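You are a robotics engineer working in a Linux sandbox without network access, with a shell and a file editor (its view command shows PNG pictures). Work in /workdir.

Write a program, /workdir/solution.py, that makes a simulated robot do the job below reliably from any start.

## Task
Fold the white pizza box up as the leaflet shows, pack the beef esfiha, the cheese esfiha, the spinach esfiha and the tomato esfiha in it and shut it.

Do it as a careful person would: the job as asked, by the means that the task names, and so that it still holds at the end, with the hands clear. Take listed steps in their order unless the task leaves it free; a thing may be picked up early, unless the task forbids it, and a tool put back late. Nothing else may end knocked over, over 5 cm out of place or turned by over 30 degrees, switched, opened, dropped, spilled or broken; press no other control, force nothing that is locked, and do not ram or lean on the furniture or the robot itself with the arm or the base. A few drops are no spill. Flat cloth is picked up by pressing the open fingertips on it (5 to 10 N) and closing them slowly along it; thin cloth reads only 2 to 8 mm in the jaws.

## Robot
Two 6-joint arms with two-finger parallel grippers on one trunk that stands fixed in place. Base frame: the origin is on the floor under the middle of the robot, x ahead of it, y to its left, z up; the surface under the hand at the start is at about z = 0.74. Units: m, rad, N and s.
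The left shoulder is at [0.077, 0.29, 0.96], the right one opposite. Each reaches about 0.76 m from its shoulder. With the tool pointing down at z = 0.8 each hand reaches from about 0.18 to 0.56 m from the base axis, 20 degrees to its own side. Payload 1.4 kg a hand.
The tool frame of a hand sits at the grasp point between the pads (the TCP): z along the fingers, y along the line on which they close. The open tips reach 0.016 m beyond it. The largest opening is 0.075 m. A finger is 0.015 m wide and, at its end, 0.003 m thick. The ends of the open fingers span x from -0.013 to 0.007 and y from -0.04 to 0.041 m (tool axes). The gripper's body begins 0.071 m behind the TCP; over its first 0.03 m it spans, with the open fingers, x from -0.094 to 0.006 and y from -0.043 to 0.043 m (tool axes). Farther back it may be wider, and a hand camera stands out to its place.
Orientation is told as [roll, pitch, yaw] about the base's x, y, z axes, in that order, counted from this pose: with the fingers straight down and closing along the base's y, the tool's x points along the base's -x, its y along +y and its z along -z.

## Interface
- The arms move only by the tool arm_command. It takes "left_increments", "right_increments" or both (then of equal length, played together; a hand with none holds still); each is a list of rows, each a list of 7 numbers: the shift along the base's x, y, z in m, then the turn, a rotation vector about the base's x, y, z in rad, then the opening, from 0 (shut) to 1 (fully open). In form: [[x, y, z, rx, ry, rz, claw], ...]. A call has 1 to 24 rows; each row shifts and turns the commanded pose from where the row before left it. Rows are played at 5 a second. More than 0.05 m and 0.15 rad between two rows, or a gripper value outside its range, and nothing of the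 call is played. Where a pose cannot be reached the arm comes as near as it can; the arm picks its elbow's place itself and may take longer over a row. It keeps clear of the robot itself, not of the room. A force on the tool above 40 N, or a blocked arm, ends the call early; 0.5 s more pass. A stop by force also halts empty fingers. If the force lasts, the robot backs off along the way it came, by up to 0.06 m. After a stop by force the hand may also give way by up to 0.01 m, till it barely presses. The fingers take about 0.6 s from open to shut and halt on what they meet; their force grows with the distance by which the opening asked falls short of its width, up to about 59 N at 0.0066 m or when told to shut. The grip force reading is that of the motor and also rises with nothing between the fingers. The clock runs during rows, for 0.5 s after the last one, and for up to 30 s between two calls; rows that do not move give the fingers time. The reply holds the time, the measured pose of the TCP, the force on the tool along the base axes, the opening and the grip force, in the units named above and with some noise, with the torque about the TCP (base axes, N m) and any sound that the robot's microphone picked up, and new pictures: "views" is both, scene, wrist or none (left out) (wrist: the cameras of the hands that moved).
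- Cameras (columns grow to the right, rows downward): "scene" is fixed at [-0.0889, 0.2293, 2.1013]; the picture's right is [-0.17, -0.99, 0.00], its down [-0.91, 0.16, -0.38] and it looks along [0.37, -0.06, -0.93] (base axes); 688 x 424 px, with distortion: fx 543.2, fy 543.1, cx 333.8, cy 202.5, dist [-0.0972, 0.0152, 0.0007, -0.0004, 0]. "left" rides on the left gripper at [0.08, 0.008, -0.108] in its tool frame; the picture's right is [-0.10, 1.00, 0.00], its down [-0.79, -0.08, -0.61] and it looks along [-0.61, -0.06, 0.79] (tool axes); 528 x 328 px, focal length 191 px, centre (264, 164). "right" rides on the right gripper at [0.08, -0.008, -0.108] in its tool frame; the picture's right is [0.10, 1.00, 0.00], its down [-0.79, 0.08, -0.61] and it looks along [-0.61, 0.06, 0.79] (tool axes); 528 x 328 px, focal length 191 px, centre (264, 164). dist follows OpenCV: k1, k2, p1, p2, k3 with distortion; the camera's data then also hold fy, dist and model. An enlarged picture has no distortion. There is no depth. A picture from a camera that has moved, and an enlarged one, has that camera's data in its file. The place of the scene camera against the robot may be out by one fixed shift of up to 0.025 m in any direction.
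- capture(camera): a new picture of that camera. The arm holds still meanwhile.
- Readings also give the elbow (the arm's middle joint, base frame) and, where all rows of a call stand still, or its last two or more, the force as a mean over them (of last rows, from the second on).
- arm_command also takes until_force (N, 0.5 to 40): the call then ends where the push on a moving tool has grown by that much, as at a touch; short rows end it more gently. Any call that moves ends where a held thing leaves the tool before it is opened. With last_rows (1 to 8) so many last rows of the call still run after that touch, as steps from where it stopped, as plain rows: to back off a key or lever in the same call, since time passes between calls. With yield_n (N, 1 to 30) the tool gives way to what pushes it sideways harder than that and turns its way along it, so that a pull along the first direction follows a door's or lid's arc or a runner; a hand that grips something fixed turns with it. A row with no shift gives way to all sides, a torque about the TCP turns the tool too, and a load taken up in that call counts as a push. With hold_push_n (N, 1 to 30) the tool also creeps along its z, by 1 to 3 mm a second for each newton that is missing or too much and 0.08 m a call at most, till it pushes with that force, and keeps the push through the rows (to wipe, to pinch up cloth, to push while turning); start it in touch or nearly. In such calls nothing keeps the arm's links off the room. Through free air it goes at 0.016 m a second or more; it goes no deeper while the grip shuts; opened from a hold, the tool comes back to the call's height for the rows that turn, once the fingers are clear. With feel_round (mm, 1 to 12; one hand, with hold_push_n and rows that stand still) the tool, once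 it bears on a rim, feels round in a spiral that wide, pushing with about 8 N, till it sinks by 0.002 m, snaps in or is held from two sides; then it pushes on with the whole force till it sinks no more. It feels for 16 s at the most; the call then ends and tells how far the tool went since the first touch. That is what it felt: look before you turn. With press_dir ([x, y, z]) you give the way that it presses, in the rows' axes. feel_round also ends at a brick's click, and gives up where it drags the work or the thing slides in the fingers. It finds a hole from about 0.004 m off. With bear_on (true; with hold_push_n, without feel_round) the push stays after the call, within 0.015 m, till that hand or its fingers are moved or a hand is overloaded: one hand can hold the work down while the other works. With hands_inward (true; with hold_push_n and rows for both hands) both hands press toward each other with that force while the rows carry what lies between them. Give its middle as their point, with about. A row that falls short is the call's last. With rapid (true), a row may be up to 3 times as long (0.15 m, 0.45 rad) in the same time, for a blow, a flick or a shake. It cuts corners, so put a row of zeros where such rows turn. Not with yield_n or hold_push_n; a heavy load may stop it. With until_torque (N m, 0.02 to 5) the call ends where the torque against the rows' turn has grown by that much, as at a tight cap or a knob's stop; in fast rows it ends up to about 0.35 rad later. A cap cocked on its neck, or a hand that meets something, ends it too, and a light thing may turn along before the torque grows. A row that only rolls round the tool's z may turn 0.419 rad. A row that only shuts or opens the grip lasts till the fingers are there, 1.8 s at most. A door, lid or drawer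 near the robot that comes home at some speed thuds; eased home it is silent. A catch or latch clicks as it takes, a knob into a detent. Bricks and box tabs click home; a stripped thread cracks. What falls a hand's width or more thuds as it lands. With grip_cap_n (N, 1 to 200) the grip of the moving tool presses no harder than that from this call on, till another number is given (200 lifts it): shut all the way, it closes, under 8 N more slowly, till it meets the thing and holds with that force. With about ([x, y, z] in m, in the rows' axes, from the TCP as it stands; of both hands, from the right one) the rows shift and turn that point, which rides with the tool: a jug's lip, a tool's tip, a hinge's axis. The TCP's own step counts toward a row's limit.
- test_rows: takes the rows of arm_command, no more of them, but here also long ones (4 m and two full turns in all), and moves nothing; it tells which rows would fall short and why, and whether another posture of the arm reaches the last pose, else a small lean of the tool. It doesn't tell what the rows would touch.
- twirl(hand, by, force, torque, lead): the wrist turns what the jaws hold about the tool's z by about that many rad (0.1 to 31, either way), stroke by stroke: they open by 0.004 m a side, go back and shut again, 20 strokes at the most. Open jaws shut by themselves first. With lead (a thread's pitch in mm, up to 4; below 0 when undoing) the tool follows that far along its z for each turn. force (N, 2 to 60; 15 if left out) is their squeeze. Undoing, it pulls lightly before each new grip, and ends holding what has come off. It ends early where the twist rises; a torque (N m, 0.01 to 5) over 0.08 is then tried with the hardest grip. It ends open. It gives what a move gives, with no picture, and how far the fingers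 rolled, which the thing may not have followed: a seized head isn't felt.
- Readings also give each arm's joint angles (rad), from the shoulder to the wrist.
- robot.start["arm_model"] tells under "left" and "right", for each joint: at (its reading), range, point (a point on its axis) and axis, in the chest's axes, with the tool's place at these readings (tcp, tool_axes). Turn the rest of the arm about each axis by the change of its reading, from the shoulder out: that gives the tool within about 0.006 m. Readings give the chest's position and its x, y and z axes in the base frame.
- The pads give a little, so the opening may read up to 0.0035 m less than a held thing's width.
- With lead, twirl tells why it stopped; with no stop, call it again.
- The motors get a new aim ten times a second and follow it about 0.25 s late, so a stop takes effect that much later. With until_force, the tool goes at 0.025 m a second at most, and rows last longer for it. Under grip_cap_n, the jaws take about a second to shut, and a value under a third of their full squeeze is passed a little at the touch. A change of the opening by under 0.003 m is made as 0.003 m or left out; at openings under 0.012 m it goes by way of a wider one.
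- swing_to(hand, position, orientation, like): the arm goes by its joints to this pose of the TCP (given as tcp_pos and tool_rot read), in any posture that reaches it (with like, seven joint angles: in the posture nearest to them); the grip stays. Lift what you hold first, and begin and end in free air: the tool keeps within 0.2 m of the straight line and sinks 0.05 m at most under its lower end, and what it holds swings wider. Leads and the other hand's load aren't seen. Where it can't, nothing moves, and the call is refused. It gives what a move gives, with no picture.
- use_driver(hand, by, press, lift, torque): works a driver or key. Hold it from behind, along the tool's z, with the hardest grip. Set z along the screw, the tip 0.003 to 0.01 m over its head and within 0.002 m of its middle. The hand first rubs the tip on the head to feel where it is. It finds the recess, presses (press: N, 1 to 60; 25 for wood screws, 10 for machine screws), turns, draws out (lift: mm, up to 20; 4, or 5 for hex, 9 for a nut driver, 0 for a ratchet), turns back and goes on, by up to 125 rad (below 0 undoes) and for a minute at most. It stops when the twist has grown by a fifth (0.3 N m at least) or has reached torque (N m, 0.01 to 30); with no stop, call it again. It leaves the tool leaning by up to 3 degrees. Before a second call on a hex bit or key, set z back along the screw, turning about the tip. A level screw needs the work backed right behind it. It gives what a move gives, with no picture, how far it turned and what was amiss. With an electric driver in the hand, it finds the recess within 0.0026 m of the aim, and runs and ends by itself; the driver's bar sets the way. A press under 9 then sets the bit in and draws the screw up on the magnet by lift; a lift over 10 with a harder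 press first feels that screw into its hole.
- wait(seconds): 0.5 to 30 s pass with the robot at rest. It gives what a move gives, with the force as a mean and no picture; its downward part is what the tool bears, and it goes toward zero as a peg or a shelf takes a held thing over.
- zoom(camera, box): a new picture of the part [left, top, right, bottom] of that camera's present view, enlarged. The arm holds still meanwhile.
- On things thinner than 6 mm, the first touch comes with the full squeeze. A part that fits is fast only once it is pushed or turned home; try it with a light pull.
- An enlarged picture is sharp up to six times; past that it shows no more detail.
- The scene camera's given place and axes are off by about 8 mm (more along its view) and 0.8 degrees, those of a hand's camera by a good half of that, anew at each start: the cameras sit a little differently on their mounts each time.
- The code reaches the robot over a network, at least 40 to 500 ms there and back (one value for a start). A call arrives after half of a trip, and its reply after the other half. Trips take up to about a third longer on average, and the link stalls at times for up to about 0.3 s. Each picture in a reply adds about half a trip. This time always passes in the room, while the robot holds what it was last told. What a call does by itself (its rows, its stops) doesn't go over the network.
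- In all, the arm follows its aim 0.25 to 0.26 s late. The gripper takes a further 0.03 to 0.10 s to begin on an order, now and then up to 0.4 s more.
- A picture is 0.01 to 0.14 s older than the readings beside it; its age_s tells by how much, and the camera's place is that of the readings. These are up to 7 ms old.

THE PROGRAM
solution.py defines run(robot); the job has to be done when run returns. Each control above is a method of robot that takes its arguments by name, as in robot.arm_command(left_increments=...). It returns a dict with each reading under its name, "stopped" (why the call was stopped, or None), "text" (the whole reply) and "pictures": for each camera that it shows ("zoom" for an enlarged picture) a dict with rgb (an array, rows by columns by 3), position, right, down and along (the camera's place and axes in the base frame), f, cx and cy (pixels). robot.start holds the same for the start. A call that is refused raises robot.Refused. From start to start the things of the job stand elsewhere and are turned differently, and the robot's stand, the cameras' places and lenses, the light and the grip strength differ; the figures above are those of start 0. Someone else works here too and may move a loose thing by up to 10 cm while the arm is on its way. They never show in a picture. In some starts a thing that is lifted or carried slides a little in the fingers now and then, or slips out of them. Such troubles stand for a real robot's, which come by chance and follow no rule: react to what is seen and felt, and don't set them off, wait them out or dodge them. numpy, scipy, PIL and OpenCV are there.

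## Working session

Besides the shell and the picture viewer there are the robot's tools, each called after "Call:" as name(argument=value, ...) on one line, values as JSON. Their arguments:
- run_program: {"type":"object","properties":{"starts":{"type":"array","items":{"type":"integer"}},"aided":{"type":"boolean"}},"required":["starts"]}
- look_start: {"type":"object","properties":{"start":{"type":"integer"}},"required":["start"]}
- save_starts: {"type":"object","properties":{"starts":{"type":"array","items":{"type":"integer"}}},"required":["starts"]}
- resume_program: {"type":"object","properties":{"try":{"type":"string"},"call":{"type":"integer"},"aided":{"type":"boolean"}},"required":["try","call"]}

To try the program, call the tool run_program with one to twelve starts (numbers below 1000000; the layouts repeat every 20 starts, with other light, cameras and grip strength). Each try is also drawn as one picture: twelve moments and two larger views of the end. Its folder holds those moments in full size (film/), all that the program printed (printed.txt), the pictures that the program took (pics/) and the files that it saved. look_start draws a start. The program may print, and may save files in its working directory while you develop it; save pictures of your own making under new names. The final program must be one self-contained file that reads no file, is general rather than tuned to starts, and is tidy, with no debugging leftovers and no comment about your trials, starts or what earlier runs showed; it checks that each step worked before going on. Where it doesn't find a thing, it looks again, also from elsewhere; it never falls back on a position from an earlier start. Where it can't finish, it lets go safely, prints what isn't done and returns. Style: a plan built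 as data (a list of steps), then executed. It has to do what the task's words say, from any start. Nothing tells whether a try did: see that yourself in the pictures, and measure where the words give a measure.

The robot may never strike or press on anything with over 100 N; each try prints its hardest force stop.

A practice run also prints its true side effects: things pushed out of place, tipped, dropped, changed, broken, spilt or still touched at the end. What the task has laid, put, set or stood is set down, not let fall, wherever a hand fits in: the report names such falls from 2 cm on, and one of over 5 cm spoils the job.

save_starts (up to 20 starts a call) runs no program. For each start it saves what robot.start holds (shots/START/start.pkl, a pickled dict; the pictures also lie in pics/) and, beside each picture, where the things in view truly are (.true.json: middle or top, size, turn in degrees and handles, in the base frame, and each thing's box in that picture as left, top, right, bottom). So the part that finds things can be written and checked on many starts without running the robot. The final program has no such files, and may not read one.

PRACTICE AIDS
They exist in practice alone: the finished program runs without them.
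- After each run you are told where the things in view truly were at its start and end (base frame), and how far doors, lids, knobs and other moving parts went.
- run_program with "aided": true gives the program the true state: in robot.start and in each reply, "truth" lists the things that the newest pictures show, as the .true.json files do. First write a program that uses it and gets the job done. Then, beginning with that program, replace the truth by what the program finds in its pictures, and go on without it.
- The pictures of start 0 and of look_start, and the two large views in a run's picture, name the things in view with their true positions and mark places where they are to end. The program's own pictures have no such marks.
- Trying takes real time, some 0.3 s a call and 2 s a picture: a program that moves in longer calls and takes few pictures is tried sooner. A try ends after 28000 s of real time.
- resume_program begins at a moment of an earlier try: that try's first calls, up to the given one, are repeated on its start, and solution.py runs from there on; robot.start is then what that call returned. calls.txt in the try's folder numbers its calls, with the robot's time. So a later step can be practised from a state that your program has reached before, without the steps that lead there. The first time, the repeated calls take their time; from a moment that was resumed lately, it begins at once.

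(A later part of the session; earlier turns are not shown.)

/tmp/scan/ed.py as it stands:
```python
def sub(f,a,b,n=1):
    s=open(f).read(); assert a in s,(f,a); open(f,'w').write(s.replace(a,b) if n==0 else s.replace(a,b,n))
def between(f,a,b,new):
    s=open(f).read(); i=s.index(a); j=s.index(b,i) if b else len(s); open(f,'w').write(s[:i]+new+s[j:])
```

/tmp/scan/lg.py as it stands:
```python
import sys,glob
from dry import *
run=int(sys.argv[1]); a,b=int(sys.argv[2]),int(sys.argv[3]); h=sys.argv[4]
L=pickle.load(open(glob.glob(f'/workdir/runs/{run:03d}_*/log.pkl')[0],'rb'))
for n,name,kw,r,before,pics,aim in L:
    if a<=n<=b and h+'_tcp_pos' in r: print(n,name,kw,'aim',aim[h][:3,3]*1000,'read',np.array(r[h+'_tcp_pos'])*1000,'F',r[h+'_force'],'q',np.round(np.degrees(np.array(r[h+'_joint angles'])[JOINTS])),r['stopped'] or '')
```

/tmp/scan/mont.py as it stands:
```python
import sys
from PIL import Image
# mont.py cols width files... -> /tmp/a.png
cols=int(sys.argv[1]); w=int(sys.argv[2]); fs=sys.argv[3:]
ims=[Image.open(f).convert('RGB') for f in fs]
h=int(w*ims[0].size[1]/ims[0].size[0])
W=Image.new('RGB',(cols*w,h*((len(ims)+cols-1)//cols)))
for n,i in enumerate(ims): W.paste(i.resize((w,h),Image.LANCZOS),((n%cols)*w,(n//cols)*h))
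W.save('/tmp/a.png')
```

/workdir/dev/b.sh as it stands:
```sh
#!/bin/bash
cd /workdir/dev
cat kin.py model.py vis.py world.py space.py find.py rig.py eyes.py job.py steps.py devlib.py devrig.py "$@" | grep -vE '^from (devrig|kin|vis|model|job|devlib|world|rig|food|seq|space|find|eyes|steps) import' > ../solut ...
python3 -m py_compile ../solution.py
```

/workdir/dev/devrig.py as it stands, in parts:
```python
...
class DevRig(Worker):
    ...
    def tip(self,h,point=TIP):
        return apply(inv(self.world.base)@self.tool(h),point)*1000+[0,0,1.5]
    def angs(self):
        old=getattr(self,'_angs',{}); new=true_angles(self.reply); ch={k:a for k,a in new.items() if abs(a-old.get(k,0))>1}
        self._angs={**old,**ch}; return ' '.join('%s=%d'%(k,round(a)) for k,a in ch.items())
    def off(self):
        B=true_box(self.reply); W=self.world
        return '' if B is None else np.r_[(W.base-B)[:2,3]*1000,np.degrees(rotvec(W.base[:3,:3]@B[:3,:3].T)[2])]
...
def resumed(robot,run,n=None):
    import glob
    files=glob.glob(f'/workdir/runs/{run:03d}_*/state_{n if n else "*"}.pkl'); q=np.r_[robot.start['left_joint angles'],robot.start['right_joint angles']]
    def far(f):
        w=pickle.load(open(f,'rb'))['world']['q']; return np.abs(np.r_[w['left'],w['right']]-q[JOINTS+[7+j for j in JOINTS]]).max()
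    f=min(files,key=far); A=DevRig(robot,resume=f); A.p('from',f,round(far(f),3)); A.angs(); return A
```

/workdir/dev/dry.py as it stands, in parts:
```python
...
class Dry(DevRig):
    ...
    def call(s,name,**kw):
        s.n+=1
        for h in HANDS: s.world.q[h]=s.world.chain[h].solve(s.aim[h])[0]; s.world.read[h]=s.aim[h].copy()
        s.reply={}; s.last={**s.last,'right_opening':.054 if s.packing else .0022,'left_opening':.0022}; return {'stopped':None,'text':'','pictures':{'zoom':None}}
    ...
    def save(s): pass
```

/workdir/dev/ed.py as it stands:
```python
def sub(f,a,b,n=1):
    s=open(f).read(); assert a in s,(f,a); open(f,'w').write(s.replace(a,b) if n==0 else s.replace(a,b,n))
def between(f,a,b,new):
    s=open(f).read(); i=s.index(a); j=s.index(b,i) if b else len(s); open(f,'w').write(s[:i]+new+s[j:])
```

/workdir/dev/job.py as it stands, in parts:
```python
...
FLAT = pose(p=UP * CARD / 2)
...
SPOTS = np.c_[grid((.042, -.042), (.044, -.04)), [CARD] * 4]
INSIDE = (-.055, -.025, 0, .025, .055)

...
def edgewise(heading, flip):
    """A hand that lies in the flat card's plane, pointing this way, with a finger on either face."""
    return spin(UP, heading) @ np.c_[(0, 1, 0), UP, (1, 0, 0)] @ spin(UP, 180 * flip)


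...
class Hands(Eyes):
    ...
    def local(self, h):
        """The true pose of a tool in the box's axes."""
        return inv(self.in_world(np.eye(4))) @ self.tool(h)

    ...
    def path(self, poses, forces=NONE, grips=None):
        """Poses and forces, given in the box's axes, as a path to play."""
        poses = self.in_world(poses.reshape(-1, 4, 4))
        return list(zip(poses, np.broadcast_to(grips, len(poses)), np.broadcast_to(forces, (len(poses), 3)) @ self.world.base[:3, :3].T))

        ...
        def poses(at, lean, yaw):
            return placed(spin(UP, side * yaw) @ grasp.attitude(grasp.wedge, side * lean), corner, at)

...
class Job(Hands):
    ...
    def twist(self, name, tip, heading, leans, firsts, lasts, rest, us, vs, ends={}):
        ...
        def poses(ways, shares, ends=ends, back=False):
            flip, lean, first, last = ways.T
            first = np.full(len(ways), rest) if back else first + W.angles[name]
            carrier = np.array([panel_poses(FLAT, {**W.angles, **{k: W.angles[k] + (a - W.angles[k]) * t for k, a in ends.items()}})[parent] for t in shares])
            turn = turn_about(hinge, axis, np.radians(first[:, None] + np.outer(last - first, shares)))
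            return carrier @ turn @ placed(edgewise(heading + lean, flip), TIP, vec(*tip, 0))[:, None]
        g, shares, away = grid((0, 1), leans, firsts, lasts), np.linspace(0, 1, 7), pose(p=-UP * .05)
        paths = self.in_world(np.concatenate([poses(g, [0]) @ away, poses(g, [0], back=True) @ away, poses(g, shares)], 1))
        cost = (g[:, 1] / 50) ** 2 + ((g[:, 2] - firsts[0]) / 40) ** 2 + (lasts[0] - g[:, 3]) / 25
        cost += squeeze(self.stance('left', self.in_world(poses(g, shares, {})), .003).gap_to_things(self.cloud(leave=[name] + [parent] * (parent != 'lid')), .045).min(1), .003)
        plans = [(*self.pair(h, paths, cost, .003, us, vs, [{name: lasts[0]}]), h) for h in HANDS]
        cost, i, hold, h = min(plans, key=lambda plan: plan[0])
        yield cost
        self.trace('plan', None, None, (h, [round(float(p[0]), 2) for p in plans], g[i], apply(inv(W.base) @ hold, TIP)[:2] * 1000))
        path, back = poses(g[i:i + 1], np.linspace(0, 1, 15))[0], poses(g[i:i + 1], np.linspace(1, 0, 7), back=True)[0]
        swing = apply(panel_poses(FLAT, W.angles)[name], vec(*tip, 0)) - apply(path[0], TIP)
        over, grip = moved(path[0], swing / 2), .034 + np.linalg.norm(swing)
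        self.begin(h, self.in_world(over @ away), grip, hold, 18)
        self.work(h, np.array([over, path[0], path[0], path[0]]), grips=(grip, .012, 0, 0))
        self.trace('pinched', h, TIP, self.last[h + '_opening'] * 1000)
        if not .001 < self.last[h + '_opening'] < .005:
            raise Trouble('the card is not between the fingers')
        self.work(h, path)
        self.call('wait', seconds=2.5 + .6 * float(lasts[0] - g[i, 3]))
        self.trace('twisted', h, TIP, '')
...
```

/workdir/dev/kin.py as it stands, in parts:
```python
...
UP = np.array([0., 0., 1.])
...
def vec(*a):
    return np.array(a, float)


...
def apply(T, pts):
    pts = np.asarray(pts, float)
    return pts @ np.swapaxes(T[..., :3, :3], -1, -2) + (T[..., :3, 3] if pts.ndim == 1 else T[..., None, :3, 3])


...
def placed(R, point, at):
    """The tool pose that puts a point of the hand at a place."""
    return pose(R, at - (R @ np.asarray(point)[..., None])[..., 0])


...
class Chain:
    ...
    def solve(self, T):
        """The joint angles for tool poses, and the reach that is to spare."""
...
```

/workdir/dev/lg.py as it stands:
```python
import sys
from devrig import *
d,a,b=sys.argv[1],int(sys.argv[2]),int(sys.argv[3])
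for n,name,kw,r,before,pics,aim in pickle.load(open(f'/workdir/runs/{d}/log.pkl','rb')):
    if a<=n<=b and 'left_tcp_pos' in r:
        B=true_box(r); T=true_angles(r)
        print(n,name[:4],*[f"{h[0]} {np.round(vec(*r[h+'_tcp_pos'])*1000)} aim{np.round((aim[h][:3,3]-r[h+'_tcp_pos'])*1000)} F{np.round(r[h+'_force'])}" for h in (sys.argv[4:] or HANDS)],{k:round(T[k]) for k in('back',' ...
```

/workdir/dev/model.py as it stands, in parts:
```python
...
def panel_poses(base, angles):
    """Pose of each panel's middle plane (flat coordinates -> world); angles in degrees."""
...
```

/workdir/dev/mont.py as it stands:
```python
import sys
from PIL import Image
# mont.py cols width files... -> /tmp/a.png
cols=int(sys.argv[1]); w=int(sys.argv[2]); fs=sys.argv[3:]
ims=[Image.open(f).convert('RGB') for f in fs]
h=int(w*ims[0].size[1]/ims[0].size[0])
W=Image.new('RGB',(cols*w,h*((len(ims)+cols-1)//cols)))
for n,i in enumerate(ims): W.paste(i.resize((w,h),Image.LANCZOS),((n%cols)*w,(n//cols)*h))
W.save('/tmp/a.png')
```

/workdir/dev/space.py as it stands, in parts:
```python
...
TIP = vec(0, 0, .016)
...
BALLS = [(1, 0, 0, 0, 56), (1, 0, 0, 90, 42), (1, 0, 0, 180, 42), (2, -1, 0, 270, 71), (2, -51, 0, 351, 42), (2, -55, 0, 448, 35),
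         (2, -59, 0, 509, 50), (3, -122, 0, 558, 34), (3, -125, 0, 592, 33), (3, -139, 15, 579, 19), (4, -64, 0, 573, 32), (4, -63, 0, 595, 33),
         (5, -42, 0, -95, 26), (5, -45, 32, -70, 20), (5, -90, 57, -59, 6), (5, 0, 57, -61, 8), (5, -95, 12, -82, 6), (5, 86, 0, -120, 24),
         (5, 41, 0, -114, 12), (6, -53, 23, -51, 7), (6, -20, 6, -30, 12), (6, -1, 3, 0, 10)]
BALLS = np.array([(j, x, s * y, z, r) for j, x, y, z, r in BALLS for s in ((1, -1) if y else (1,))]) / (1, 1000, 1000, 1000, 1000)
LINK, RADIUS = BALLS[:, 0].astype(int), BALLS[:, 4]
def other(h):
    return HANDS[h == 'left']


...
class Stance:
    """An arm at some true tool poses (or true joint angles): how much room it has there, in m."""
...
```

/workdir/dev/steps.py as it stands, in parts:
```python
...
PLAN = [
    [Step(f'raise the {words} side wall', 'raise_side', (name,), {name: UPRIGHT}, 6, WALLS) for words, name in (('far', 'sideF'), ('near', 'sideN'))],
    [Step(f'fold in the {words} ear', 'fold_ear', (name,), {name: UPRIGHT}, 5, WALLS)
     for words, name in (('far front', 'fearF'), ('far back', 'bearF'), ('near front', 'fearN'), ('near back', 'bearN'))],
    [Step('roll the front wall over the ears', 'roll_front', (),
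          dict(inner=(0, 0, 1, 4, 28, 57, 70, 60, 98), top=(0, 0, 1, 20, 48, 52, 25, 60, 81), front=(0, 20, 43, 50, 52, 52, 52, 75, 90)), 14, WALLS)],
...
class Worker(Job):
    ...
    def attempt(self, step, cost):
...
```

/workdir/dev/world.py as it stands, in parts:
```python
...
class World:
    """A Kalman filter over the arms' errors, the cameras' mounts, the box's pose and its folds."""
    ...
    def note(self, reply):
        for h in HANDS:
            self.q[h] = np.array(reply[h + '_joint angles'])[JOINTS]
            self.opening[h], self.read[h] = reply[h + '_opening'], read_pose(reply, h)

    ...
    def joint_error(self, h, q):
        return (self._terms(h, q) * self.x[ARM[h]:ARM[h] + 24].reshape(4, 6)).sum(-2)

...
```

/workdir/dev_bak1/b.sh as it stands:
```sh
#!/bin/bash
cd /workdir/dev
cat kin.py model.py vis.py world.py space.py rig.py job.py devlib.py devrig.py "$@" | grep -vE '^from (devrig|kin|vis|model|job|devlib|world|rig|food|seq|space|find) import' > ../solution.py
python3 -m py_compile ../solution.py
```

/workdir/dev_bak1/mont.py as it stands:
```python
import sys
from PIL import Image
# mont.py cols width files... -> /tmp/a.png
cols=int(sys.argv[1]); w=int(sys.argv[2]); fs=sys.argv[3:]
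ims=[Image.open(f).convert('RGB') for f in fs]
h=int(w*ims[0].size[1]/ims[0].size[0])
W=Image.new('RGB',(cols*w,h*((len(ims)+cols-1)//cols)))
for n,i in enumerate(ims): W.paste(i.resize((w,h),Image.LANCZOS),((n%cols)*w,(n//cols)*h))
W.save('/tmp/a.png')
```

```bash
cd /workdir/dev; cat > e24.py <<'E'
def run(robot):
    A=resumed(robot,76,158); A.loud=True
    w=A.work
    def work(h,poses,*a,**k):
        if poses.shape==(15,4,4):
            for i,T in enumerate(poses):
                w(h,T); o=other(h)
                print(i,A.tip(h),np.round((A.local(h)-T)[:3,3]*1000),'F',np.round(A.last[h+'_force']),'M',np.round(vec(*A.last[h+'_torque'])*10),'|',A.tip(o),np.round(A.last[o+'_force']),A.angs(),A.off())
                if i in(8,11,14): A.call('zoom',camera='scene',box=[200,120,360,260]); A.call('capture',camera='right')
        else: w(h,poses,*a,**k)
    A.work=work
    A.attempt(PLAN[1][0],0); A.save()
E
./b.sh e24.py; ls ../runs/076_start20 | head -30
```

```text
brief.txt
calls.txt
film
film.png
log.pkl
pics
printed.txt
solution.py
state_120.pkl
state_158.pkl
state_182.pkl
state_204.pkl
state_227.pkl
state_250.pkl
state_286.pkl
state_308.pkl
state_366.pkl
state_404.pkl
state_456.pkl
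state_494.pkl
state_518.pkl
state_537.pkl
state_556.pkl
state_575.pkl
state_594.pkl
state_625.pkl
state_82.pkl
trace.txt
```

Call:
resume_program(try="076_start20", call=158, aided=true)

```text
start 20: the program crashed; ended at 325 s after 0 calls; force stops 0; side effects: none; picture: runs/077_start20/film.png
truly, at the start (base frame, m): white pizza box middle [0.376, 0.246, 0.741], turned 3.0 degrees; beef esfiha middle [0.319, -0.226, 0.752], turned -78.0 degrees; white pizza box inside top [0.376, 0.248, 0.743], turned 3.0 degrees; cheese esfiha middle [0.374, -0.156, 0.752], turned -8.0 degrees; spinach esfiha middle [0.452, -0.197, 0.752], turned 62.0 degrees; tomato esfiha middle [0.506, -0.127, 0.752], turned 132.0 degrees; esfiha tray middle [0.413, -0.177, 0.744], turned -78.0 degrees; white pizza box left front ear middle [0.266, 0.119, 0.741], turned to -0.0 degrees (shut 90.0, open 0.0); white pizza box front wall middle [0.381, 0.126, 0.741], turned to -0.0 degrees (shut 90.0, open 0.0); white pizza box wall top middle [0.382, 0.098, 0.741], turned to -0.0 degrees (shut 90.0, open 0.0); white pizza box inner wall middle [0.384, 0.071, 0.741], turned to 0.0 degrees (shut 90.0, open 0.0); white pizza box left side middle [0.26, 0.241, 0.741], turned to 0.0 degrees (shut 90.0, open 0.0); white pizza box right front ear middle [0.497, 0.129, 0.741], turned to -0.0 degrees (shut 90.0, open 0.0); white pizza box right side middle [0.491, 0.251, 0.741], turned to 0.0 degrees (shut 90.0, open 0.0); white pizza box left back ear middle [0.255, 0.361, 0.741], turned to 0.0 degrees (shut 90.0, open 0.0); white pizza box back wall middle [0.37, 0.367, 0.741], turned to -0.0 degrees (shut 90.0, open 0.0)
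truly, at the end (base frame, m): white pizza box middle [0.378, 0.248, 0.741], turned 2.0 degrees; beef esfiha middle [0.319, -0.226, 0.752], turned -78.0 degrees; white pizza box inside top [0.378, 0.25, 0.743], turned 2.0 degrees; cheese esfiha middle [0.374, -0.156, 0.752], turned -8.0 degrees; spinach esfiha middle [0.452, -0.197, 0.752], turned 62.0 degrees; tomato esfiha middle [0.506, -0.127, 0.752], turned 132.0 degrees; white pizza box left back ear middle [0.275, 0.364, 0.765], turned to -13.9 degrees (shut 90.0, open 0.0); white pizza box left side middle [0.286, 0.245, 0.766], turned to 87.2 degrees (shut 90.0, open 0.0); white pizza box back wall middle [0.374, 0.369, 0.742], turned to 0.0 degrees (shut 90.0, open 0.0); white pizza box right back ear middle [0.473, 0.371, 0.765], turned to -13.0 degrees (shut 90.0, open 0.0); white pizza box right side middle [0.471, 0.251, 0.766], turned to 86.9 degrees (shut 90.0, open 0.0); white pizza box lid middle [0.37, 0.484, 0.742], turned to -0.1 degrees (shut 90.0, open 0.0); white pizza box left lid wing middle [0.264, 0.484, 0.742], turned to 0.0 degrees (shut 90.0, open 0.0); white pizza box left front ear middle [0.283, 0.123, 0.765], turned to -13.9 degrees (shut 90.0, open 0.0); white pizza box front wall middle [0.383, 0.127, 0.742], turned to 0.0 degrees (shut 90.0, open 0.0); white pizza box right lid wing middle [0.476, 0.491, 0.742], turned to 0.0 degrees (shut 90.0, open 0.0)
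truly, parts that move: white pizza box left front ear turns from 90 (shut) to 0 (open) degrees: -0 at the start, -29.6 to -0 on the way, -13.9 at the end; white pizza box front wall turns from 90 (shut) to 0 (open) degrees: -0 at the start, -0 to -0 on the way, 0 at the end; white pizza box wall top turns from 90 (shut) to 0 (open) degrees: -0 at the start, -0 to -0 on the way, -0 at the end; white pizza box inner wall turns from 90 (shut) to 0 (open) degrees: 0 at the start, 0 to 0 on the way, -0 at the end; white pizza box left side turns from 90 (shut) to 0 (open) degrees: 0 at the start, 0 to 147.1 on the way, 87.2 at the end; white pizza box right front ear turns from 90 (shut) to 0 (open) degrees: -0 at the start, -28.2 to -0 on the way, -13 at the end; white pizza box right side turns from 90 (shut) to 0 (open) degrees: 0 at the start, 0 to 146.8 on the way, 86.9 at the end; white pizza box left back ear turns from 90 (shut) to 0 (open) degrees: 0 at the start, -29.5 to 0.1 on the way, -13.9 at the end
Traceback (most recent call last):
  File "solution.py", line 1935, in run
    A.attempt(PLAN[1][0],0); A.save()
    ~~~~~~~~~^^^^^^^^^^^^^^
  File "solution.py", line 1901, in attempt
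    self.mark(f'{step.words} {cost:.1f}'); Worker.attempt(self,step,cost)
    ~~~~~~~~~^^^^^^^^^^^^^^^^^^^^^^^^^^^^
  File "solution.py", line 1865, in mark
    pickle.dump(dict(start=self.start,world=w,rig=r),open(f'state_{self.n}.pkl','wb')); self.p(f'== {name} @{self.n} {time.time()-self.t0:.0f}s')
    ~~~~~~~~~~~^^^^^^^^^^^^^^^^^^^^^^^^^^^^^^^^^^^^^^^^^^^^^^^^^^^^^^^^^^^^^^^^^^^^^^^
AttributeError: Can't get local object 'run.<locals>.work'
```

```bash
cd /workdir/dev; sed -i 's/    A.work=work/    DevRig.work=lambda self,*a,**k: work(*a,**k)/' e24.py; ./b.sh e24.py
```

```text
(no output)
```

Call:
resume_program(try="076_start20", call=158, aided=true)

```text
start 20: the program ran to its end; ended at 413 s after 48 calls; force stops 0; side effects: none; picture: runs/078_start20/film.png
truly, at the start (base frame, m): white pizza box middle [0.376, 0.246, 0.741], turned 3.0 degrees; beef esfiha middle [0.319, -0.226, 0.752], turned -78.0 degrees; white pizza box inside top [0.376, 0.248, 0.743], turned 3.0 degrees; cheese esfiha middle [0.374, -0.156, 0.752], turned -8.0 degrees; spinach esfiha middle [0.452, -0.197, 0.752], turned 62.0 degrees; tomato esfiha middle [0.506, -0.127, 0.752], turned 132.0 degrees; esfiha tray middle [0.413, -0.177, 0.744], turned -78.0 degrees; white pizza box left front ear middle [0.266, 0.119, 0.741], turned to -0.0 degrees (shut 90.0, open 0.0); white pizza box front wall middle [0.381, 0.126, 0.741], turned to -0.0 degrees (shut 90.0, open 0.0); white pizza box wall top middle [0.382, 0.098, 0.741], turned to -0.0 degrees (shut 90.0, open 0.0); white pizza box inner wall middle [0.384, 0.071, 0.741], turned to 0.0 degrees (shut 90.0, open 0.0); white pizza box left side middle [0.26, 0.241, 0.741], turned to 0.0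 degrees (shut 90.0, open 0.0); white pizza box right front ear middle [0.497, 0.129, 0.741], turned to -0.0 degrees (shut 90.0, open 0.0); white pizza box right side middle [0.491, 0.251, 0.741], turned to 0.0 degrees (shut 90.0, open 0.0); white pizza box left back ear middle [0.255, 0.361, 0.741], turned to 0.0 degrees (shut 90.0, open 0.0); white pizza box back wall middle [0.37, 0.367, 0.741], turned to -0.0 degrees (shut 90.0, open 0.0)
truly, at the end (base frame, m): white pizza box middle [0.406, 0.255, 0.742], turned -8.0 degrees; beef esfiha middle [0.319, -0.226, 0.752], turned -78.0 degrees; white pizza box inside top [0.406, 0.256, 0.743], turned -8.0 degrees; cheese esfiha middle [0.374, -0.156, 0.752], turned -8.0 degrees; spinach esfiha middle [0.452, -0.197, 0.752], turned 62.0 degrees; tomato esfiha middle [0.506, -0.127, 0.752], turned 132.0 degrees; white pizza box back wall middle [0.422, 0.374, 0.741], turned to 0.1 degrees (shut 90.0, open 0.0); white pizza box left back ear middle [0.323, 0.386, 0.765], turned to -13.8 degrees (shut 90.0, open 0.0); white pizza box right back ear middle [0.52, 0.36, 0.765], turned to -12.9 degrees (shut 90.0, open 0.0); white pizza box left side middle [0.314, 0.267, 0.766], turned to 87.0 degrees (shut 90.0, open 0.0); white pizza box right side middle [0.498, 0.242, 0.766], turned to 86.3 degrees (shut 90.0, open 0.0); white pizza box lid middle [0.438, 0.489, 0.741], turned to -0.0 degrees (shut 90.0, open 0.0); white pizza box left lid wing middle [0.333, 0.506, 0.742], turned to 0.1 degrees (shut 90.0, open 0.0); white pizza box right front ear middle [0.456, 0.149, 0.768], turned to 80.5 degrees (shut 90.0, open 0.0); white pizza box right lid wing middle [0.543, 0.478, 0.742], turned to 0.0 degrees (shut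 90.0, open 0.0); white pizza box front wall middle [0.389, 0.135, 0.742], turned to -0.6 degrees (shut 90.0, open 0.0)
truly, parts that move: white pizza box left front ear turns from 90 (shut) to 0 (open) degrees: -0 at the start, -13.9 to -0 on the way, -13.8 at the end; white pizza box front wall turns from 90 (shut) to 0 (open) degrees: -0 at the start, -1.9 to -0 on the way, -0.6 at the end; white pizza box wall top turns from 90 (shut) to 0 (open) degrees: -0 at the start, -0.2 to 0.5 on the way, 0.2 at the end; white pizza box inner wall turns from 90 (shut) to 0 (open) degrees: 0 at the start, 0 to 1 on the way, 0.3 at the end; white pizza box left side turns from 90 (shut) to 0 (open) degrees: 0 at the start, 0 to 87.2 on the way, 87 at the end; white pizza box right front ear turns from 90 (shut) to 0 (open) degrees: -0 at the start, -13 to 139.2 on the way, 80.5 at the end; white pizza box right side turns from 90 (shut) to 0 (open) degrees: 0 at the start, 0 to 88.3 on the way, 86.3 at the end; white pizza box left back ear turns from 90 (shut) to 0 (open) degrees: 0 at the start, -13.9 to 0 on the way, -13.8 at the end
== fold in the far front ear 0.0 @158 0s
158 plan ('left', [0.88, 30.0], array([  0.,   0.,  20., 164.]), array([ -50. , -176.6])) 
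171 pinched l [  88.1 -127.2   28.2] F [1. 0. 0.] 2.0 fearF=6 [-3.9  1.8  0.5]
0 [  88.1 -127.2   28.2] [-1.  1.  0.] F [ 2. -1.  0.] M [ 1. -0.  0.] | [ -56.1 -177.6    3.7] [-4. -5. 23.]  [-3.9  1.8  0.5]
1 [  82.  -125.6   28.5] [-0.  1. -0.] F [-5.  1. -0.] M [-0. -0.  1.] | [ -56.1 -177.7    3.7] [-3. -4. 23.] fearF=18 [-3.9  1.8  0.5]
2 [  76.5 -122.8   29.1] [1. 1. 0.] F [0. 0. 0.] M [-0.  1.  1.] | [ -56.1 -177.7    3.7] [-3. -4. 22.] fearF=29 [-3.9  1.8  0.5]
3 [  70.7 -119.4   29.3] [0. 0. 0.] F [-4.  0.  0.] M [0. 1. 1.] | [ -56.1 -177.6    3.7] [-4. -4. 24.] fearF=40 [-3.9  1.8  0.5]
4 [  66.6 -115.    29.6] [ 1. -0.  0.] F [ 3. -2. -0.] M [0. 0. 0.] | [ -56.  -177.6    3.7] [-3. -4. 22.] fearF=51 [-3.9  1.8  0.5]
5 [  62.2 -109.4   30.1] [ 0. -0.  1.] F [-4.  2.  0.] M [-0.  1.  0.] | [ -56.  -177.6    3.7] [-3. -4. 23.] fearF=62 front=-1 [-3.9  1.8  0.5]
6 [  59.9 -103.5   30.1] [ 0. -1.  0.] F [-0.  1. -1.] M [0. 1. 1.] | [ -56.  -177.6    3.7] [-3. -5. 22.] fearF=74 [-3.9  1.8  0.5]
7 [ 58.4 -97.4  29.8] [ 0. -1. -0.] F [-2.  1.  0.] M [0. 0. 0.] | [ -56.  -177.6    3.7] [-4. -4. 23.] fearF=85 [-4.1  1.8  0.7]
8 [ 58.8 -90.1  29.7] [ 0. -1. -0.] F [1. 0. 0.] M [0. 0. 0.] | [ -56.  -177.6    3.7] [-3. -4. 23.] fearF=96 [-4.1  1.8  0.7]
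9 [ 60.1 -84.   29.8] [ 0. -1.  0.] F [-3.  2.  0.] M [-1.  1.  1.] | [ -56.  -177.6    3.7] [-5. -4. 23.] fearF=107 [-4.1  1.8  0.7]
10 [ 62.7 -78.4  29.3] [ 0. -2. -0.] F [-1. -0.  0.] M [-0. -0.  1.] | [ -56.  -177.6    3.7] [-3. -4. 23.] fearF=118 [-4.1  1.8  0.7]
11 [ 66.2 -72.6  29.7] [-0. -2.  0.] F [-5.  2.  0.] M [-1. -0.  2.] | [ -55.9 -177.6    3.7] [-4. -4. 22.] fearF=129 [-4.1  1.8  0.7]
12 [ 70.3 -72.5  29.6] [-1. -6.  0.] F [ 7. -4. -1.] M [2. 1. 8.] | [ -55.4 -177.3    3.9] [-3. -3. 22.] fearF=133 [-7.9  2.   1.7]
MOVED 189 white pizza [12.  2.  0.]
13 [ 77.7 -72.9  29. ] [  0. -10.   0.] F [ 2. -5.  2.] M [ 4. -1. 12.] | [ -55.7 -171.9    4.3] [-1.  0. 16.] fearF=136 [-20.7   0.8   6. ]
MOVED 190 white pizza [14.  4.  0.]
14 [ 84.  -73.8  28.8] [  0. -13.   0.] F [ 2. -9.  3.] M [ 6. -2. 15.] | [ -57.6 -164.8    4.9] [ 0.  4. 11.] fearF=138 sideF=88 [-34.7  -3.6  12. ]
202 box [402. 257.  -7.] [-3.5  2.9  0.8] fearF=80(-5)
206 box [398. 256.  -7.] [-7.4  1.1  0.5] 
TIME 92 cpu 9 sim 412 {'arm_command': 67, 'wait': 7, 'capture': 6, 'zoom': 3}
```

```bash
cd /workdir/dev; ls ../runs/078_start20/pics | grep png | head -20; cd ../runs/078_start20/pics; python3 /workdir/dev/mont.py 3 520 $(ls *zoom*.png | head -3) $(ls *right*.png | tail -3)
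```

```text
192_left.png
198_left.png
205_left.png
217_zoom.png
218_right.png
222_zoom.png
223_right.png
227_zoom.png
228_right.png
240_left.png
244_left.png
```

View /tmp/a.png

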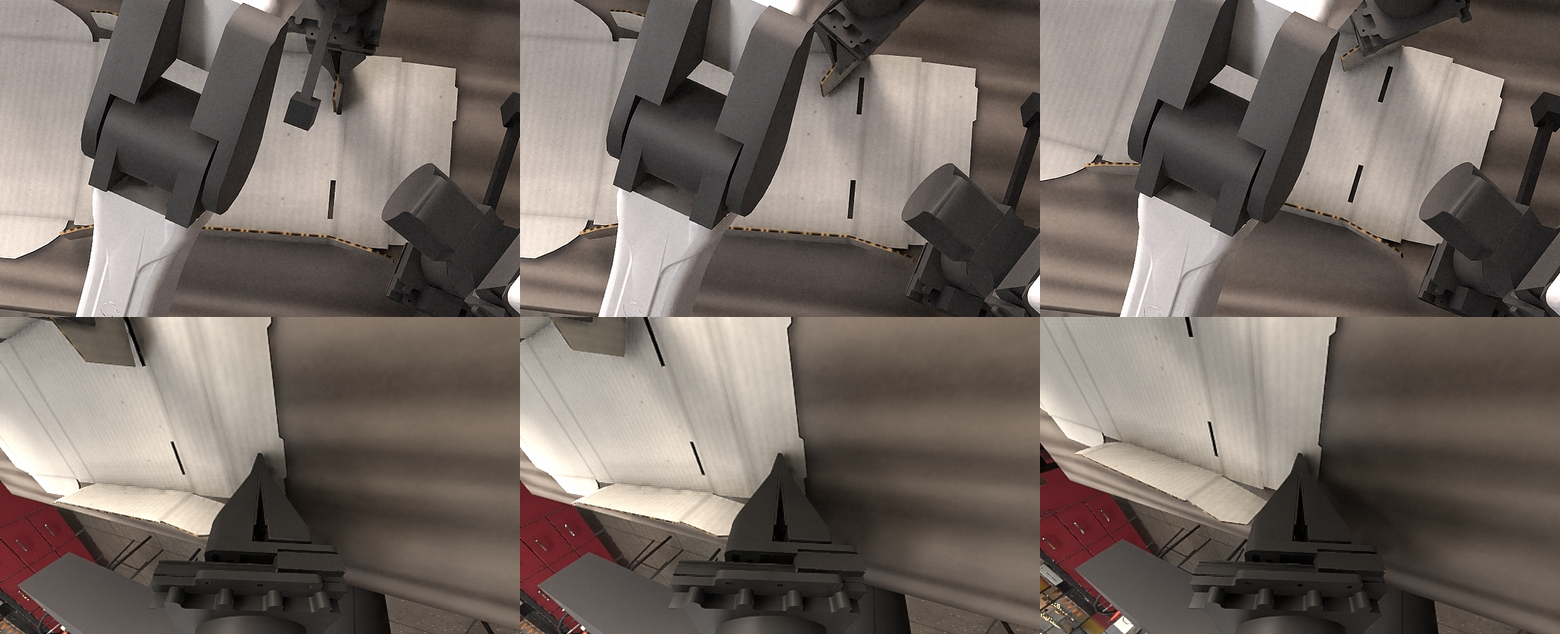

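```bash
cd /workdir/dev; cat > t68.py <<'E'
from devrig import *
import glob
d='/workdir/runs/078_start20'
st=pickle.load(open(sorted(glob.glob(d+'/state_*.pkl'))[0],'rb')); W=World(st['start']); W.x=st['world']['x']
for n,name,kw,r,before,pics,aim in pickle.load(open(d+'/log.pkl','rb')):
    if 180<=n<=192 and 'left_tcp_pos' in r:
        W.note(r); q=W.q['left']+W.joint_error('left',W.q['left']); S=Stance(W,'left',None,.003,q); B=S.balls[0]
        D=np.linalg.norm(B[:,None]-B,axis=-1)-RADIUS-RADIUS[:,None]; D[~((LINK[:,None]>=5)&(LINK<=3))]=9; D[12]=9
        i,j=np.unravel_index(D.argmin(),D.shape)
        print(n,np.round(W.q['left'],2).tolist(),round(D.min()*1000),BALLS[i]*[1,1e3,1e3,1e3,1e3],BALLS[j]*[1,1e3,1e3,1e3,1e3],np.round(vec(*r['left_torque'])*10),np.round(S.body*1000), 'cam',np.round(B[-8:-6]*1000).tolist())
print(W.chain['left'].range, W.chain['left'].stack)
E
python3 t68.py; cat kin.py | sed -n 75,136p
```

```text
180 [0.33, 0.9, 1.32, 0.95, 1.56, 0.23] 32 [  5. -42.   0. -95.  26.] [   3. -125.    0.  592.   33.] [0. 0. 0.] 176.0 cam [[358.0, 170.0, 911.0], [403.0, 167.0, 903.0]]
183 [0.34, 0.9, 1.32, 0.95, 1.56, 0.04] 32 [  5. -42.   0. -95.  26.] [   3. -125.    0.  592.   33.] [-1.  1.  1.] 179.0 cam [[362.0, 192.0, 911.0], [405.0, 181.0, 903.0]]
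184 [0.34, 0.9, 1.32, 0.95, 1.56, -0.14] 32 [  5. -42.   0. -95.  26.] [   3. -125.    0.  592.   33.] [-0. -0.  1.] 185.0 cam [[370.0, 214.0, 910.0], [410.0, 194.0, 902.0]]
185 [0.34, 0.9, 1.31, 0.96, 1.56, -0.33] 32 [  5. -42.   0. -95.  26.] [   3. -125.    0.  592.   33.] [-1. -0.  2.] 193.0 cam [[383.0, 234.0, 911.0], [418.0, 207.0, 903.0]]
188 [0.35, 0.9, 1.33, 0.94, 1.55, -0.44] 32 [  5. -42.   0. -95.  26.] [   3. -125.    0.  592.   33.] [2. 1. 8.] 201.0 cam [[392.0, 243.0, 908.0], [424.0, 212.0, 901.0]]
189 [0.35, 0.89, 1.33, 0.92, 1.54, -0.59] 32 [  5. -42.   0. -95.  26.] [   3. -125.    0.  592.   33.] [ 4. -1. 12.] 215.0 cam [[406.0, 254.0, 906.0], [434.0, 218.0, 900.0]]
190 [0.35, 0.88, 1.34, 0.91, 1.53, -0.75] 32 [  5. -42.   0. -95.  26.] [   3. -125.    0.  592.   33.] [ 6. -2. 15.] 232.0 cam [[423.0, 263.0, 903.0], [445.0, 224.0, 898.0]]
[[-2.6  3. ]
 [-1.5  2.1]
 [ 0.3  3.1]
 [-1.5  1.5]
 [ 0.   3.1]
 [-2.1  2.1]] [[0.1 0.3 0.9]
 [0.1 0.3 1. ]
 [0.1 0.3 1.2]
 [0.  0.3 1.5]
 [0.  0.3 1.5]
 [0.1 0.3 1.7]]
    return pose(R, at - (R @ np.asarray(point)[..., None])[..., 0])


def down(yaw=0., tilt=0., toward=0.):
    """Fingers down, turned by yaw, then leant so that they point toward a compass direction (degrees)."""
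    return spin(UP, toward) @ spin((0, -1, 0), tilt) @ spin(UP, np.subtract(yaw, toward)) @ DOWN


def read_pose(reply, hand):
    return pose(Rotation.from_euler('xyz', reply[hand + '_tool_rot']).as_matrix() @ DOWN, reply[hand + '_tcp_pos'])


class Chain:
    """Kinematics of one arm, from the robot's own model: a turret, three parallel joints, a side joint and a roll."""

    def __init__(self, start, hand):
        model = start['arm_model'][hand]
        self.at, self.range = np.array(model['at'])[JOINTS], np.array(model['range'])[JOINTS]
        self.range[2, 0] = .3
        self.points = np.array(model['point'])[JOINTS] + start['chest position']
        self.axes = np.array([unit(model['axis'][j]) for j in JOINTS])
        u, _, vt = np.linalg.svd(np.array(model['tool_axes']).T)
        self.tool = pose(u @ vt, np.array(model['tcp']) + start['chest position'])
        self.upright = self.frames(vec(0, 0, 0, 0, np.pi / 2, 0))
        self.stack = np.array([apply(f, p) for f, p in zip(self.upright, self.points)])
        self.stack[4, 0], self.stack[5] = self.stack[5, 0], (self.upright[5] @ self.tool)[:3, 3]

    def frames(self, q):
        T, out = np.eye(4), []
        for j in range(6):
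            T = T @ turn_about(self.points[j], self.axes[j], q[..., j] - self.at[j])
            out.append(T)
        return out

    def forward(self, q):
        return self.frames(q)[5] @ self.tool

    def jacobian(self, q, point):
        """How a point that rides on the hand shifts, and how the hand turns, with each joint."""
        F = self.frames(q)
        axes = np.stack([f[..., :3, :3] @ a for f, a in zip(F, self.axes)], -1)
        points = np.stack([apply(f, p) for f, p in zip(F, self.points)], -1)
        return np.concatenate([np.cross(axes, point[..., None] - points, axis=-2), axes], -2)

    def solve(self, T):
        """The joint angles for tool poses, and the reach that is to spare."""
        out, upper, fore, wrist, hand = np.diff(self.stack, axis=0)
        x, y, z, p = np.moveaxis(T[..., :3, :], -1, 0)
        to = p - hand[2] * z - hand[0] * x - self.stack[0]
        heading = np.arctan2(to[..., 1], to[..., 0])
        ahead = np.stack([np.cos(heading), np.sin(heading), 0 * heading], -1)
        side, pitch = np.cross(UP, ahead), np.arctan2(dot(z, ahead), z[..., 2])
        a, b = dot(to, ahead) - out[0] - wrist[2] * np.sin(pitch), to[..., 2] - out[2] - wrist[2] * np.cos(pitch)
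        l1, l2 = upper[2], np.linalg.norm(fore)
        bend = np.arccos(np.clip((a * a + b * b - l1 * l1 - l2 * l2) / (2 * l1 * l2), -1, 1))
        lean = np.arctan2(a, b) - np.arctan2(l2 * np.sin(bend), l1 + l2 * np.cos(bend))
        elbow = bend + np.arctan2(-fore[0], fore[2])
        pin = ahead * np.cos(pitch)[..., None] - UP * np.sin(pitch)[..., None]
        sense = np.sign(self.axes[0][2])
        q = [sense * heading, lean, elbow, (pitch - lean - elbow + np.pi) % (2 * np.pi) - np.pi,
             np.arccos(np.clip(sense * dot(z, side), -1, 1)), sense * np.arctan2(-dot(pin, y), dot(pin, x))]
        return np.stack(q, -1), l1 + l2 - np.hypot(a, b)
```

```bash
cd /workdir/dev; python3 - <<'E'
from ed import *
sub('job.py',"""            return carrier @ turn @ placed(edgewise(heading + lean, flip), TIP, vec(*tip, 0))[:, None]
""","""            R, out = edgewise(heading + lean, flip), np.cross(UP, axis)
            return carrier @ turn @ placed(R, TIP, vec(*tip, 0) + np.outer(np.maximum(-R @ HEEL @ out - .016, 0), out))[:, None]
""")
sub('job.py',"""        swing = apply(panel_poses(FLAT, W.angles)[name], vec(*tip, 0)) - apply(path[0], TIP)
""","""        swing = apply(poses(g[i:i + 1] * (1, 1, 0, 1), [0])[0, 0], TIP) - apply(path[0], TIP)
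""")
sub('job.py',"""INSIDE = (""","""HEEL = vec(-.026, 0, -.02)  # From a fingertip to where the finger's slanting edge leaves the card that it pinches.
INSIDE = (""")
E
grep -A30 'far wing' ../runs/076_start37/trace.txt | cut -c1-170 | head -42; python3 lg.py 076_start37 352 358 left
```

```text
== fold in the far wing 0.8 @348 1028s
348 plan ('left', [0.77], array([ 25.,   1.,  10., -15.]), array([ -9.3, 208.9])) 
353 see (0.92, 44) [-7.8 -4.9 -0.3]
356 felt r [ -5.9 205.9   7.6] F [-2. -1. 11.] [8.  8.7 7.3]  [-7.6 -3.6 -0.3]
HEARD 357 right : row 5 (row 5: the arm would meet the robot's body; short by 0.011 m and 0.035 rad)
357 BACK OFF a pose is out of reach
366 locate (0.81, 100) [-3.7 -3.4 -0.3]
366 box [350. 150.   7.] [-8.4 -6.7 -0.3] 
== fold in the far wing 0.7 @366 1074s
366 plan ('left', [0.7], array([ 25.,   1.,  10., -15.]), array([ -9.3, 208.9])) 
371 see (0.87, 40) [-8.4 -6.8 -0.4]
374 felt r [ -6.6 203.6   4.6] F [-2. -3.  7.] [8.  6.5 0.8]  [-7.9 -4.8 -0.4]
HEARD 375 right : row 4 (row 4: the arm would meet the robot's body; short by 0.006 m and 0.017 rad)
375 BACK OFF a pose is out of reach
384 locate (0.79, 97) [-7.9 -5.8 -0.3]
384 box [349. 150.   7.] [-8.7 -7.  -0.1] 
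== fold in the far wing 0.7 @384 1121s
384 plan ('left', [0.86], array([ 10.,   1.,  10., -15.]), array([ -9.3, 208.9])) 
389 see (0.94, 43) [-8.7 -7.1 -0.2]
392 felt r [ -8.2 203.8   4.8] F [1. 4. 7.] [8.  6.7 1.3] wingN=1 [-8.  -5.1 -0.2]
HEARD 393 right : row 5 (row 5: the arm would meet the robot's body; short by 0.013 m and 0.035 rad)
393 BACK OFF a pose is out of reach
402 locate (0.79, 97) [-6.4 -6.6 -0.4]
402 box [348. 152.   7.] [-8.9 -7.1 -0.3] 
== fold in the far wing 2.7 @402 1167s
402 place (array([360.,  95.,   0.]), 4.4) 
402 place (array([390., 110.,   0.]), 30) 
402 place (array([360., 155.,   0.]), 5.5) 
402 place (array([370.,  50.,  -7.]), 30) 
402 place (array([360.,  95.,  14.]), 0.8) 
402 plan (0.03, 'right', 'front', array([1., 0., 0.])) 
406 see (0.66, 46) [-8.9 -7.1 -0.3]
408 pinched r [ -0.7 -91.6  23.6] F [-2. -2.  1.] 8.7  [-8.9 -6.  -0.1]
MOVED 409 white pizza [ 15. -55.   0.]
414 locate (0.78, 93) [-9.3 -5.5 -0.5]
414 box [364.  97.  14.] [-8.2 -5.2  0. ] 
414 plan ('left', [0.45], array([-10.,   1.,  10., -15.]), array([  5.4, 221.7])) 
419 see (0.94, 41) [-8.3 -5.1 -0. ]
422 felt r [  6.5 215.4   2.7] F [-3. -4.  8.] [ 8.   6.6 -0. ]  [-8.4 -3.7 -0.2]
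425 see (0.95, 41) [-8.6 -4.4 -0. ]
430 felt l [140.4 248.1   0.9] F [-3. -0. 10.] [12.   8.1  0.8]  [-8.5 -3.9 -0.1]
431 in l [130.6 247.2   0.4] F [9. 0. 1.]   [-8.7 -3.9 -0.1]
352 wait l [436. 380. 799.] aim[-2. -1. -1.] F[-2. -0.  0.] {'back': 0, 'lid': 0} 
354 arm_ l [436. 380. 799.] aim[-1. -1. -1.] F[-2. -1.  0.] {'back': 0, 'lid': 0} 
355 arm_ l [436. 380. 799.] aim[-1. -1. -1.] F[-1. -1.  0.] {'back': 0, 'lid': 0} 
356 arm_ l [436. 380. 799.] aim[-1. -1. -1.] F[-2. -0.  0.] {'back': 0, 'lid': 0} 
357 arm_ l [436. 380. 799.] aim[-1. -1. -1.] F[-1.  0.  0.] {'back': 0, 'lid': 0} 
358 arm_ l [438. 380. 799.] aim[-2. -0. -1.] F[-3. -1.  1.] {'back': 0, 'lid': 0} 
```

```bash
cd /workdir/dev; cat t62.py; cat > t69.py <<'E'
from devrig import *
import glob
d='/workdir/runs/076_start37'
st=pickle.load(open(d+'/state_366.pkl','rb')); W=World(st['start']); W.x=st['world']['x']
for n,name,kw,r,before,pics,aim in pickle.load(open(d+'/log.pkl','rb')):
    if n in(356,357,374,375,392,393):
        W.note(r); ch=W.chain['right']
        for tag,q in (('read',W.q['right']),('aim',ch.solve(aim['right'])[0])):
            S=Stance(W,'right',None,0,q+W.joint_error('right',q)); L=Stance(W,'left',None,.075,W.q['left']+W.joint_error('left',W.q['left']))
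            B,A=S.balls[1],L.balls[1]
            D=np.linalg.norm(B[:,None]-A,axis=-1)-RADIUS[:,None]-RADIUS; i,j=np.unravel_index(D.argmin(),D.shape)
            print(n,tag,np.round(q*100).tolist(),'body',np.round(S.body*1000),'arm',round(D.min()*1000),i,j,np.round(B[i]*1000),np.round(B[-11:-9]*1000).tolist(),np.round(r['right_force']))
        if n==357: print(r['text'][-420:])
E
python3 t69.py
```

```text
from devrig import *
import glob
for d in sorted(glob.glob('/workdir/runs/0[67]*_start*')):
    if not os.path.exists(d+'/log.pkl'): continue
    S=sorted(glob.glob(d+'/state_*.pkl'))
    if not S: continue
    start=pickle.load(open(S[0],'rb'))['start']; W=World(start); W.x[:]=0
    seen=set()
    for e in pickle.load(open(d+'/log.pkl','rb')):
        n,name,kw,r=e[:4]
        m=re.findall(r'(left|right) hand out of reach.*?row (\d+): ([^;]*); short by ([\d.]+) m',r['text'])
        if m and 'left_tcp_pos' in r:
            W.note(r); St={h:Stance(W,h,None,W.opening[h],W.q[h]) for h in HANDS}
            a,b=St['left'].balls[0],St['right'].balls[0]
            D=np.linalg.norm(a[:,None]-b,axis=2)-RADIUS[:,None]-RADIUS
            i,j=np.unravel_index(D.argmin(),D.shape)
            key=(m[0][0],m[0][2],i,j)
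            if key in seen: continue
            seen.add(key)
            print(d[14:],n,m[0][0][0],m[0][1],m[0][2][10:],m[0][3],'gap %.0f'%(D.min()*1000),np.int32(BALLS[i]*(1,1000,1000,1000,1000)),np.int32(BALLS[j]*(1,1000,1000,1000,1000)),'body %.0f %.0f'%(St['left'].body*1000,St['right'].body*1000))
356 read [130.0, 142.0, 69.0, 6.0, 165.0, -109.0] body 6.0 arm 43 9 1 [211. 306. 954.] [[312.0, 339.0, 855.0], [194.0, 351.0, 847.0]] [-2. -1. 11.]
356 aim [130.0, 144.0, 68.0, 17.0, 164.0, -107.0] body 5.0 arm 54 7 1 [219. 278. 935.] [[309.0, 330.0, 828.0], [190.0, 342.0, 825.0]] [-2. -1. 11.]
357 read [130.0, 144.0, 68.0, 7.0, 164.0, -109.0] body 5.0 arm 50 7 1 [219. 276. 942.] [[311.0, 338.0, 844.0], [193.0, 350.0, 837.0]] [-2. -1. 23.]
357 aim [130.0, 148.0, 70.0, 36.0, 159.0, -101.0] body 9.0 arm 68 6 0 [198. 199. 891.] [[297.0, 297.0, 758.0], [179.0, 312.0, 769.0]] [-2. -1. 23.]
int angles: [1.302, 1.435, 0.0, 0.682, 0.068, 1.642, -1.089]
right_elbow: [0.135, -0.029, 0.9959]
right hand out of reach, approached as far as the arm can: row 5 (row 5: the arm would meet the robot's body; short by 0.011 m and 0.035 rad)
right joints allow a turn about the tool's z of: [0.698, 0.0]
chest position: [-0.0003, -0.0003, 0.96]
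chest axes: [[1.0, 0.0, 0.0003], [0.0, 1.0, 0.0004], [-0.0003, -0.0004, 1.0]]
374 read [131.0, 140.0, 73.0, 4.0, 165.0, -109.0] body 2.0 arm 42 9 1 [208. 304. 954.] [[308.0, 338.0, 855.0], [190.0, 350.0, 848.0]] [-2. -3.  7.]
374 aim [131.0, 141.0, 74.0, 12.0, 164.0, -107.0] body 1.0 arm 52 7 0 [216. 276. 938.] [[305.0, 329.0, 831.0], [187.0, 341.0, 829.0]] [-2. -3.  7.]
375 read [131.0, 140.0, 75.0, 3.0, 165.0, -109.0] body 1.0 arm 48 9 1 [206. 303. 945.] [[306.0, 336.0, 845.0], [188.0, 347.0, 838.0]] [-2. -5. 21.]
375 aim [131.0, 145.0, 76.0, 33.0, 159.0, -101.0] body 5.0 arm 67 6 0 [194. 196. 891.] [[293.0, 295.0, 759.0], [175.0, 309.0, 770.0]] [-2. -5. 21.]
392 read [131.0, 140.0, 70.0, 6.0, 165.0, -109.0] body 1.0 arm 40 9 1 [207. 306. 957.] [[307.0, 340.0, 858.0], [189.0, 351.0, 851.0]] [0. 4. 7.]
392 aim [131.0, 141.0, 73.0, 13.0, 164.0, -107.0] body 0.0 arm 51 7 0 [215. 276. 938.] [[305.0, 330.0, 832.0], [186.0, 341.0, 829.0]] [0. 4. 7.]
393 read [131.0, 141.0, 72.0, 6.0, 165.0, -108.0] body -1.0 arm 47 9 1 [206. 306. 946.] [[305.0, 337.0, 845.0], [187.0, 349.0, 839.0]] [-1. -1. 21.]
393 aim [131.0, 146.0, 76.0, 33.0, 159.0, -101.0] body 5.0 arm 67 6 0 [193. 196. 891.] [[292.0, 295.0, 759.0], [174.0, 309.0, 770.0]] [-1. -1. 21.]
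```

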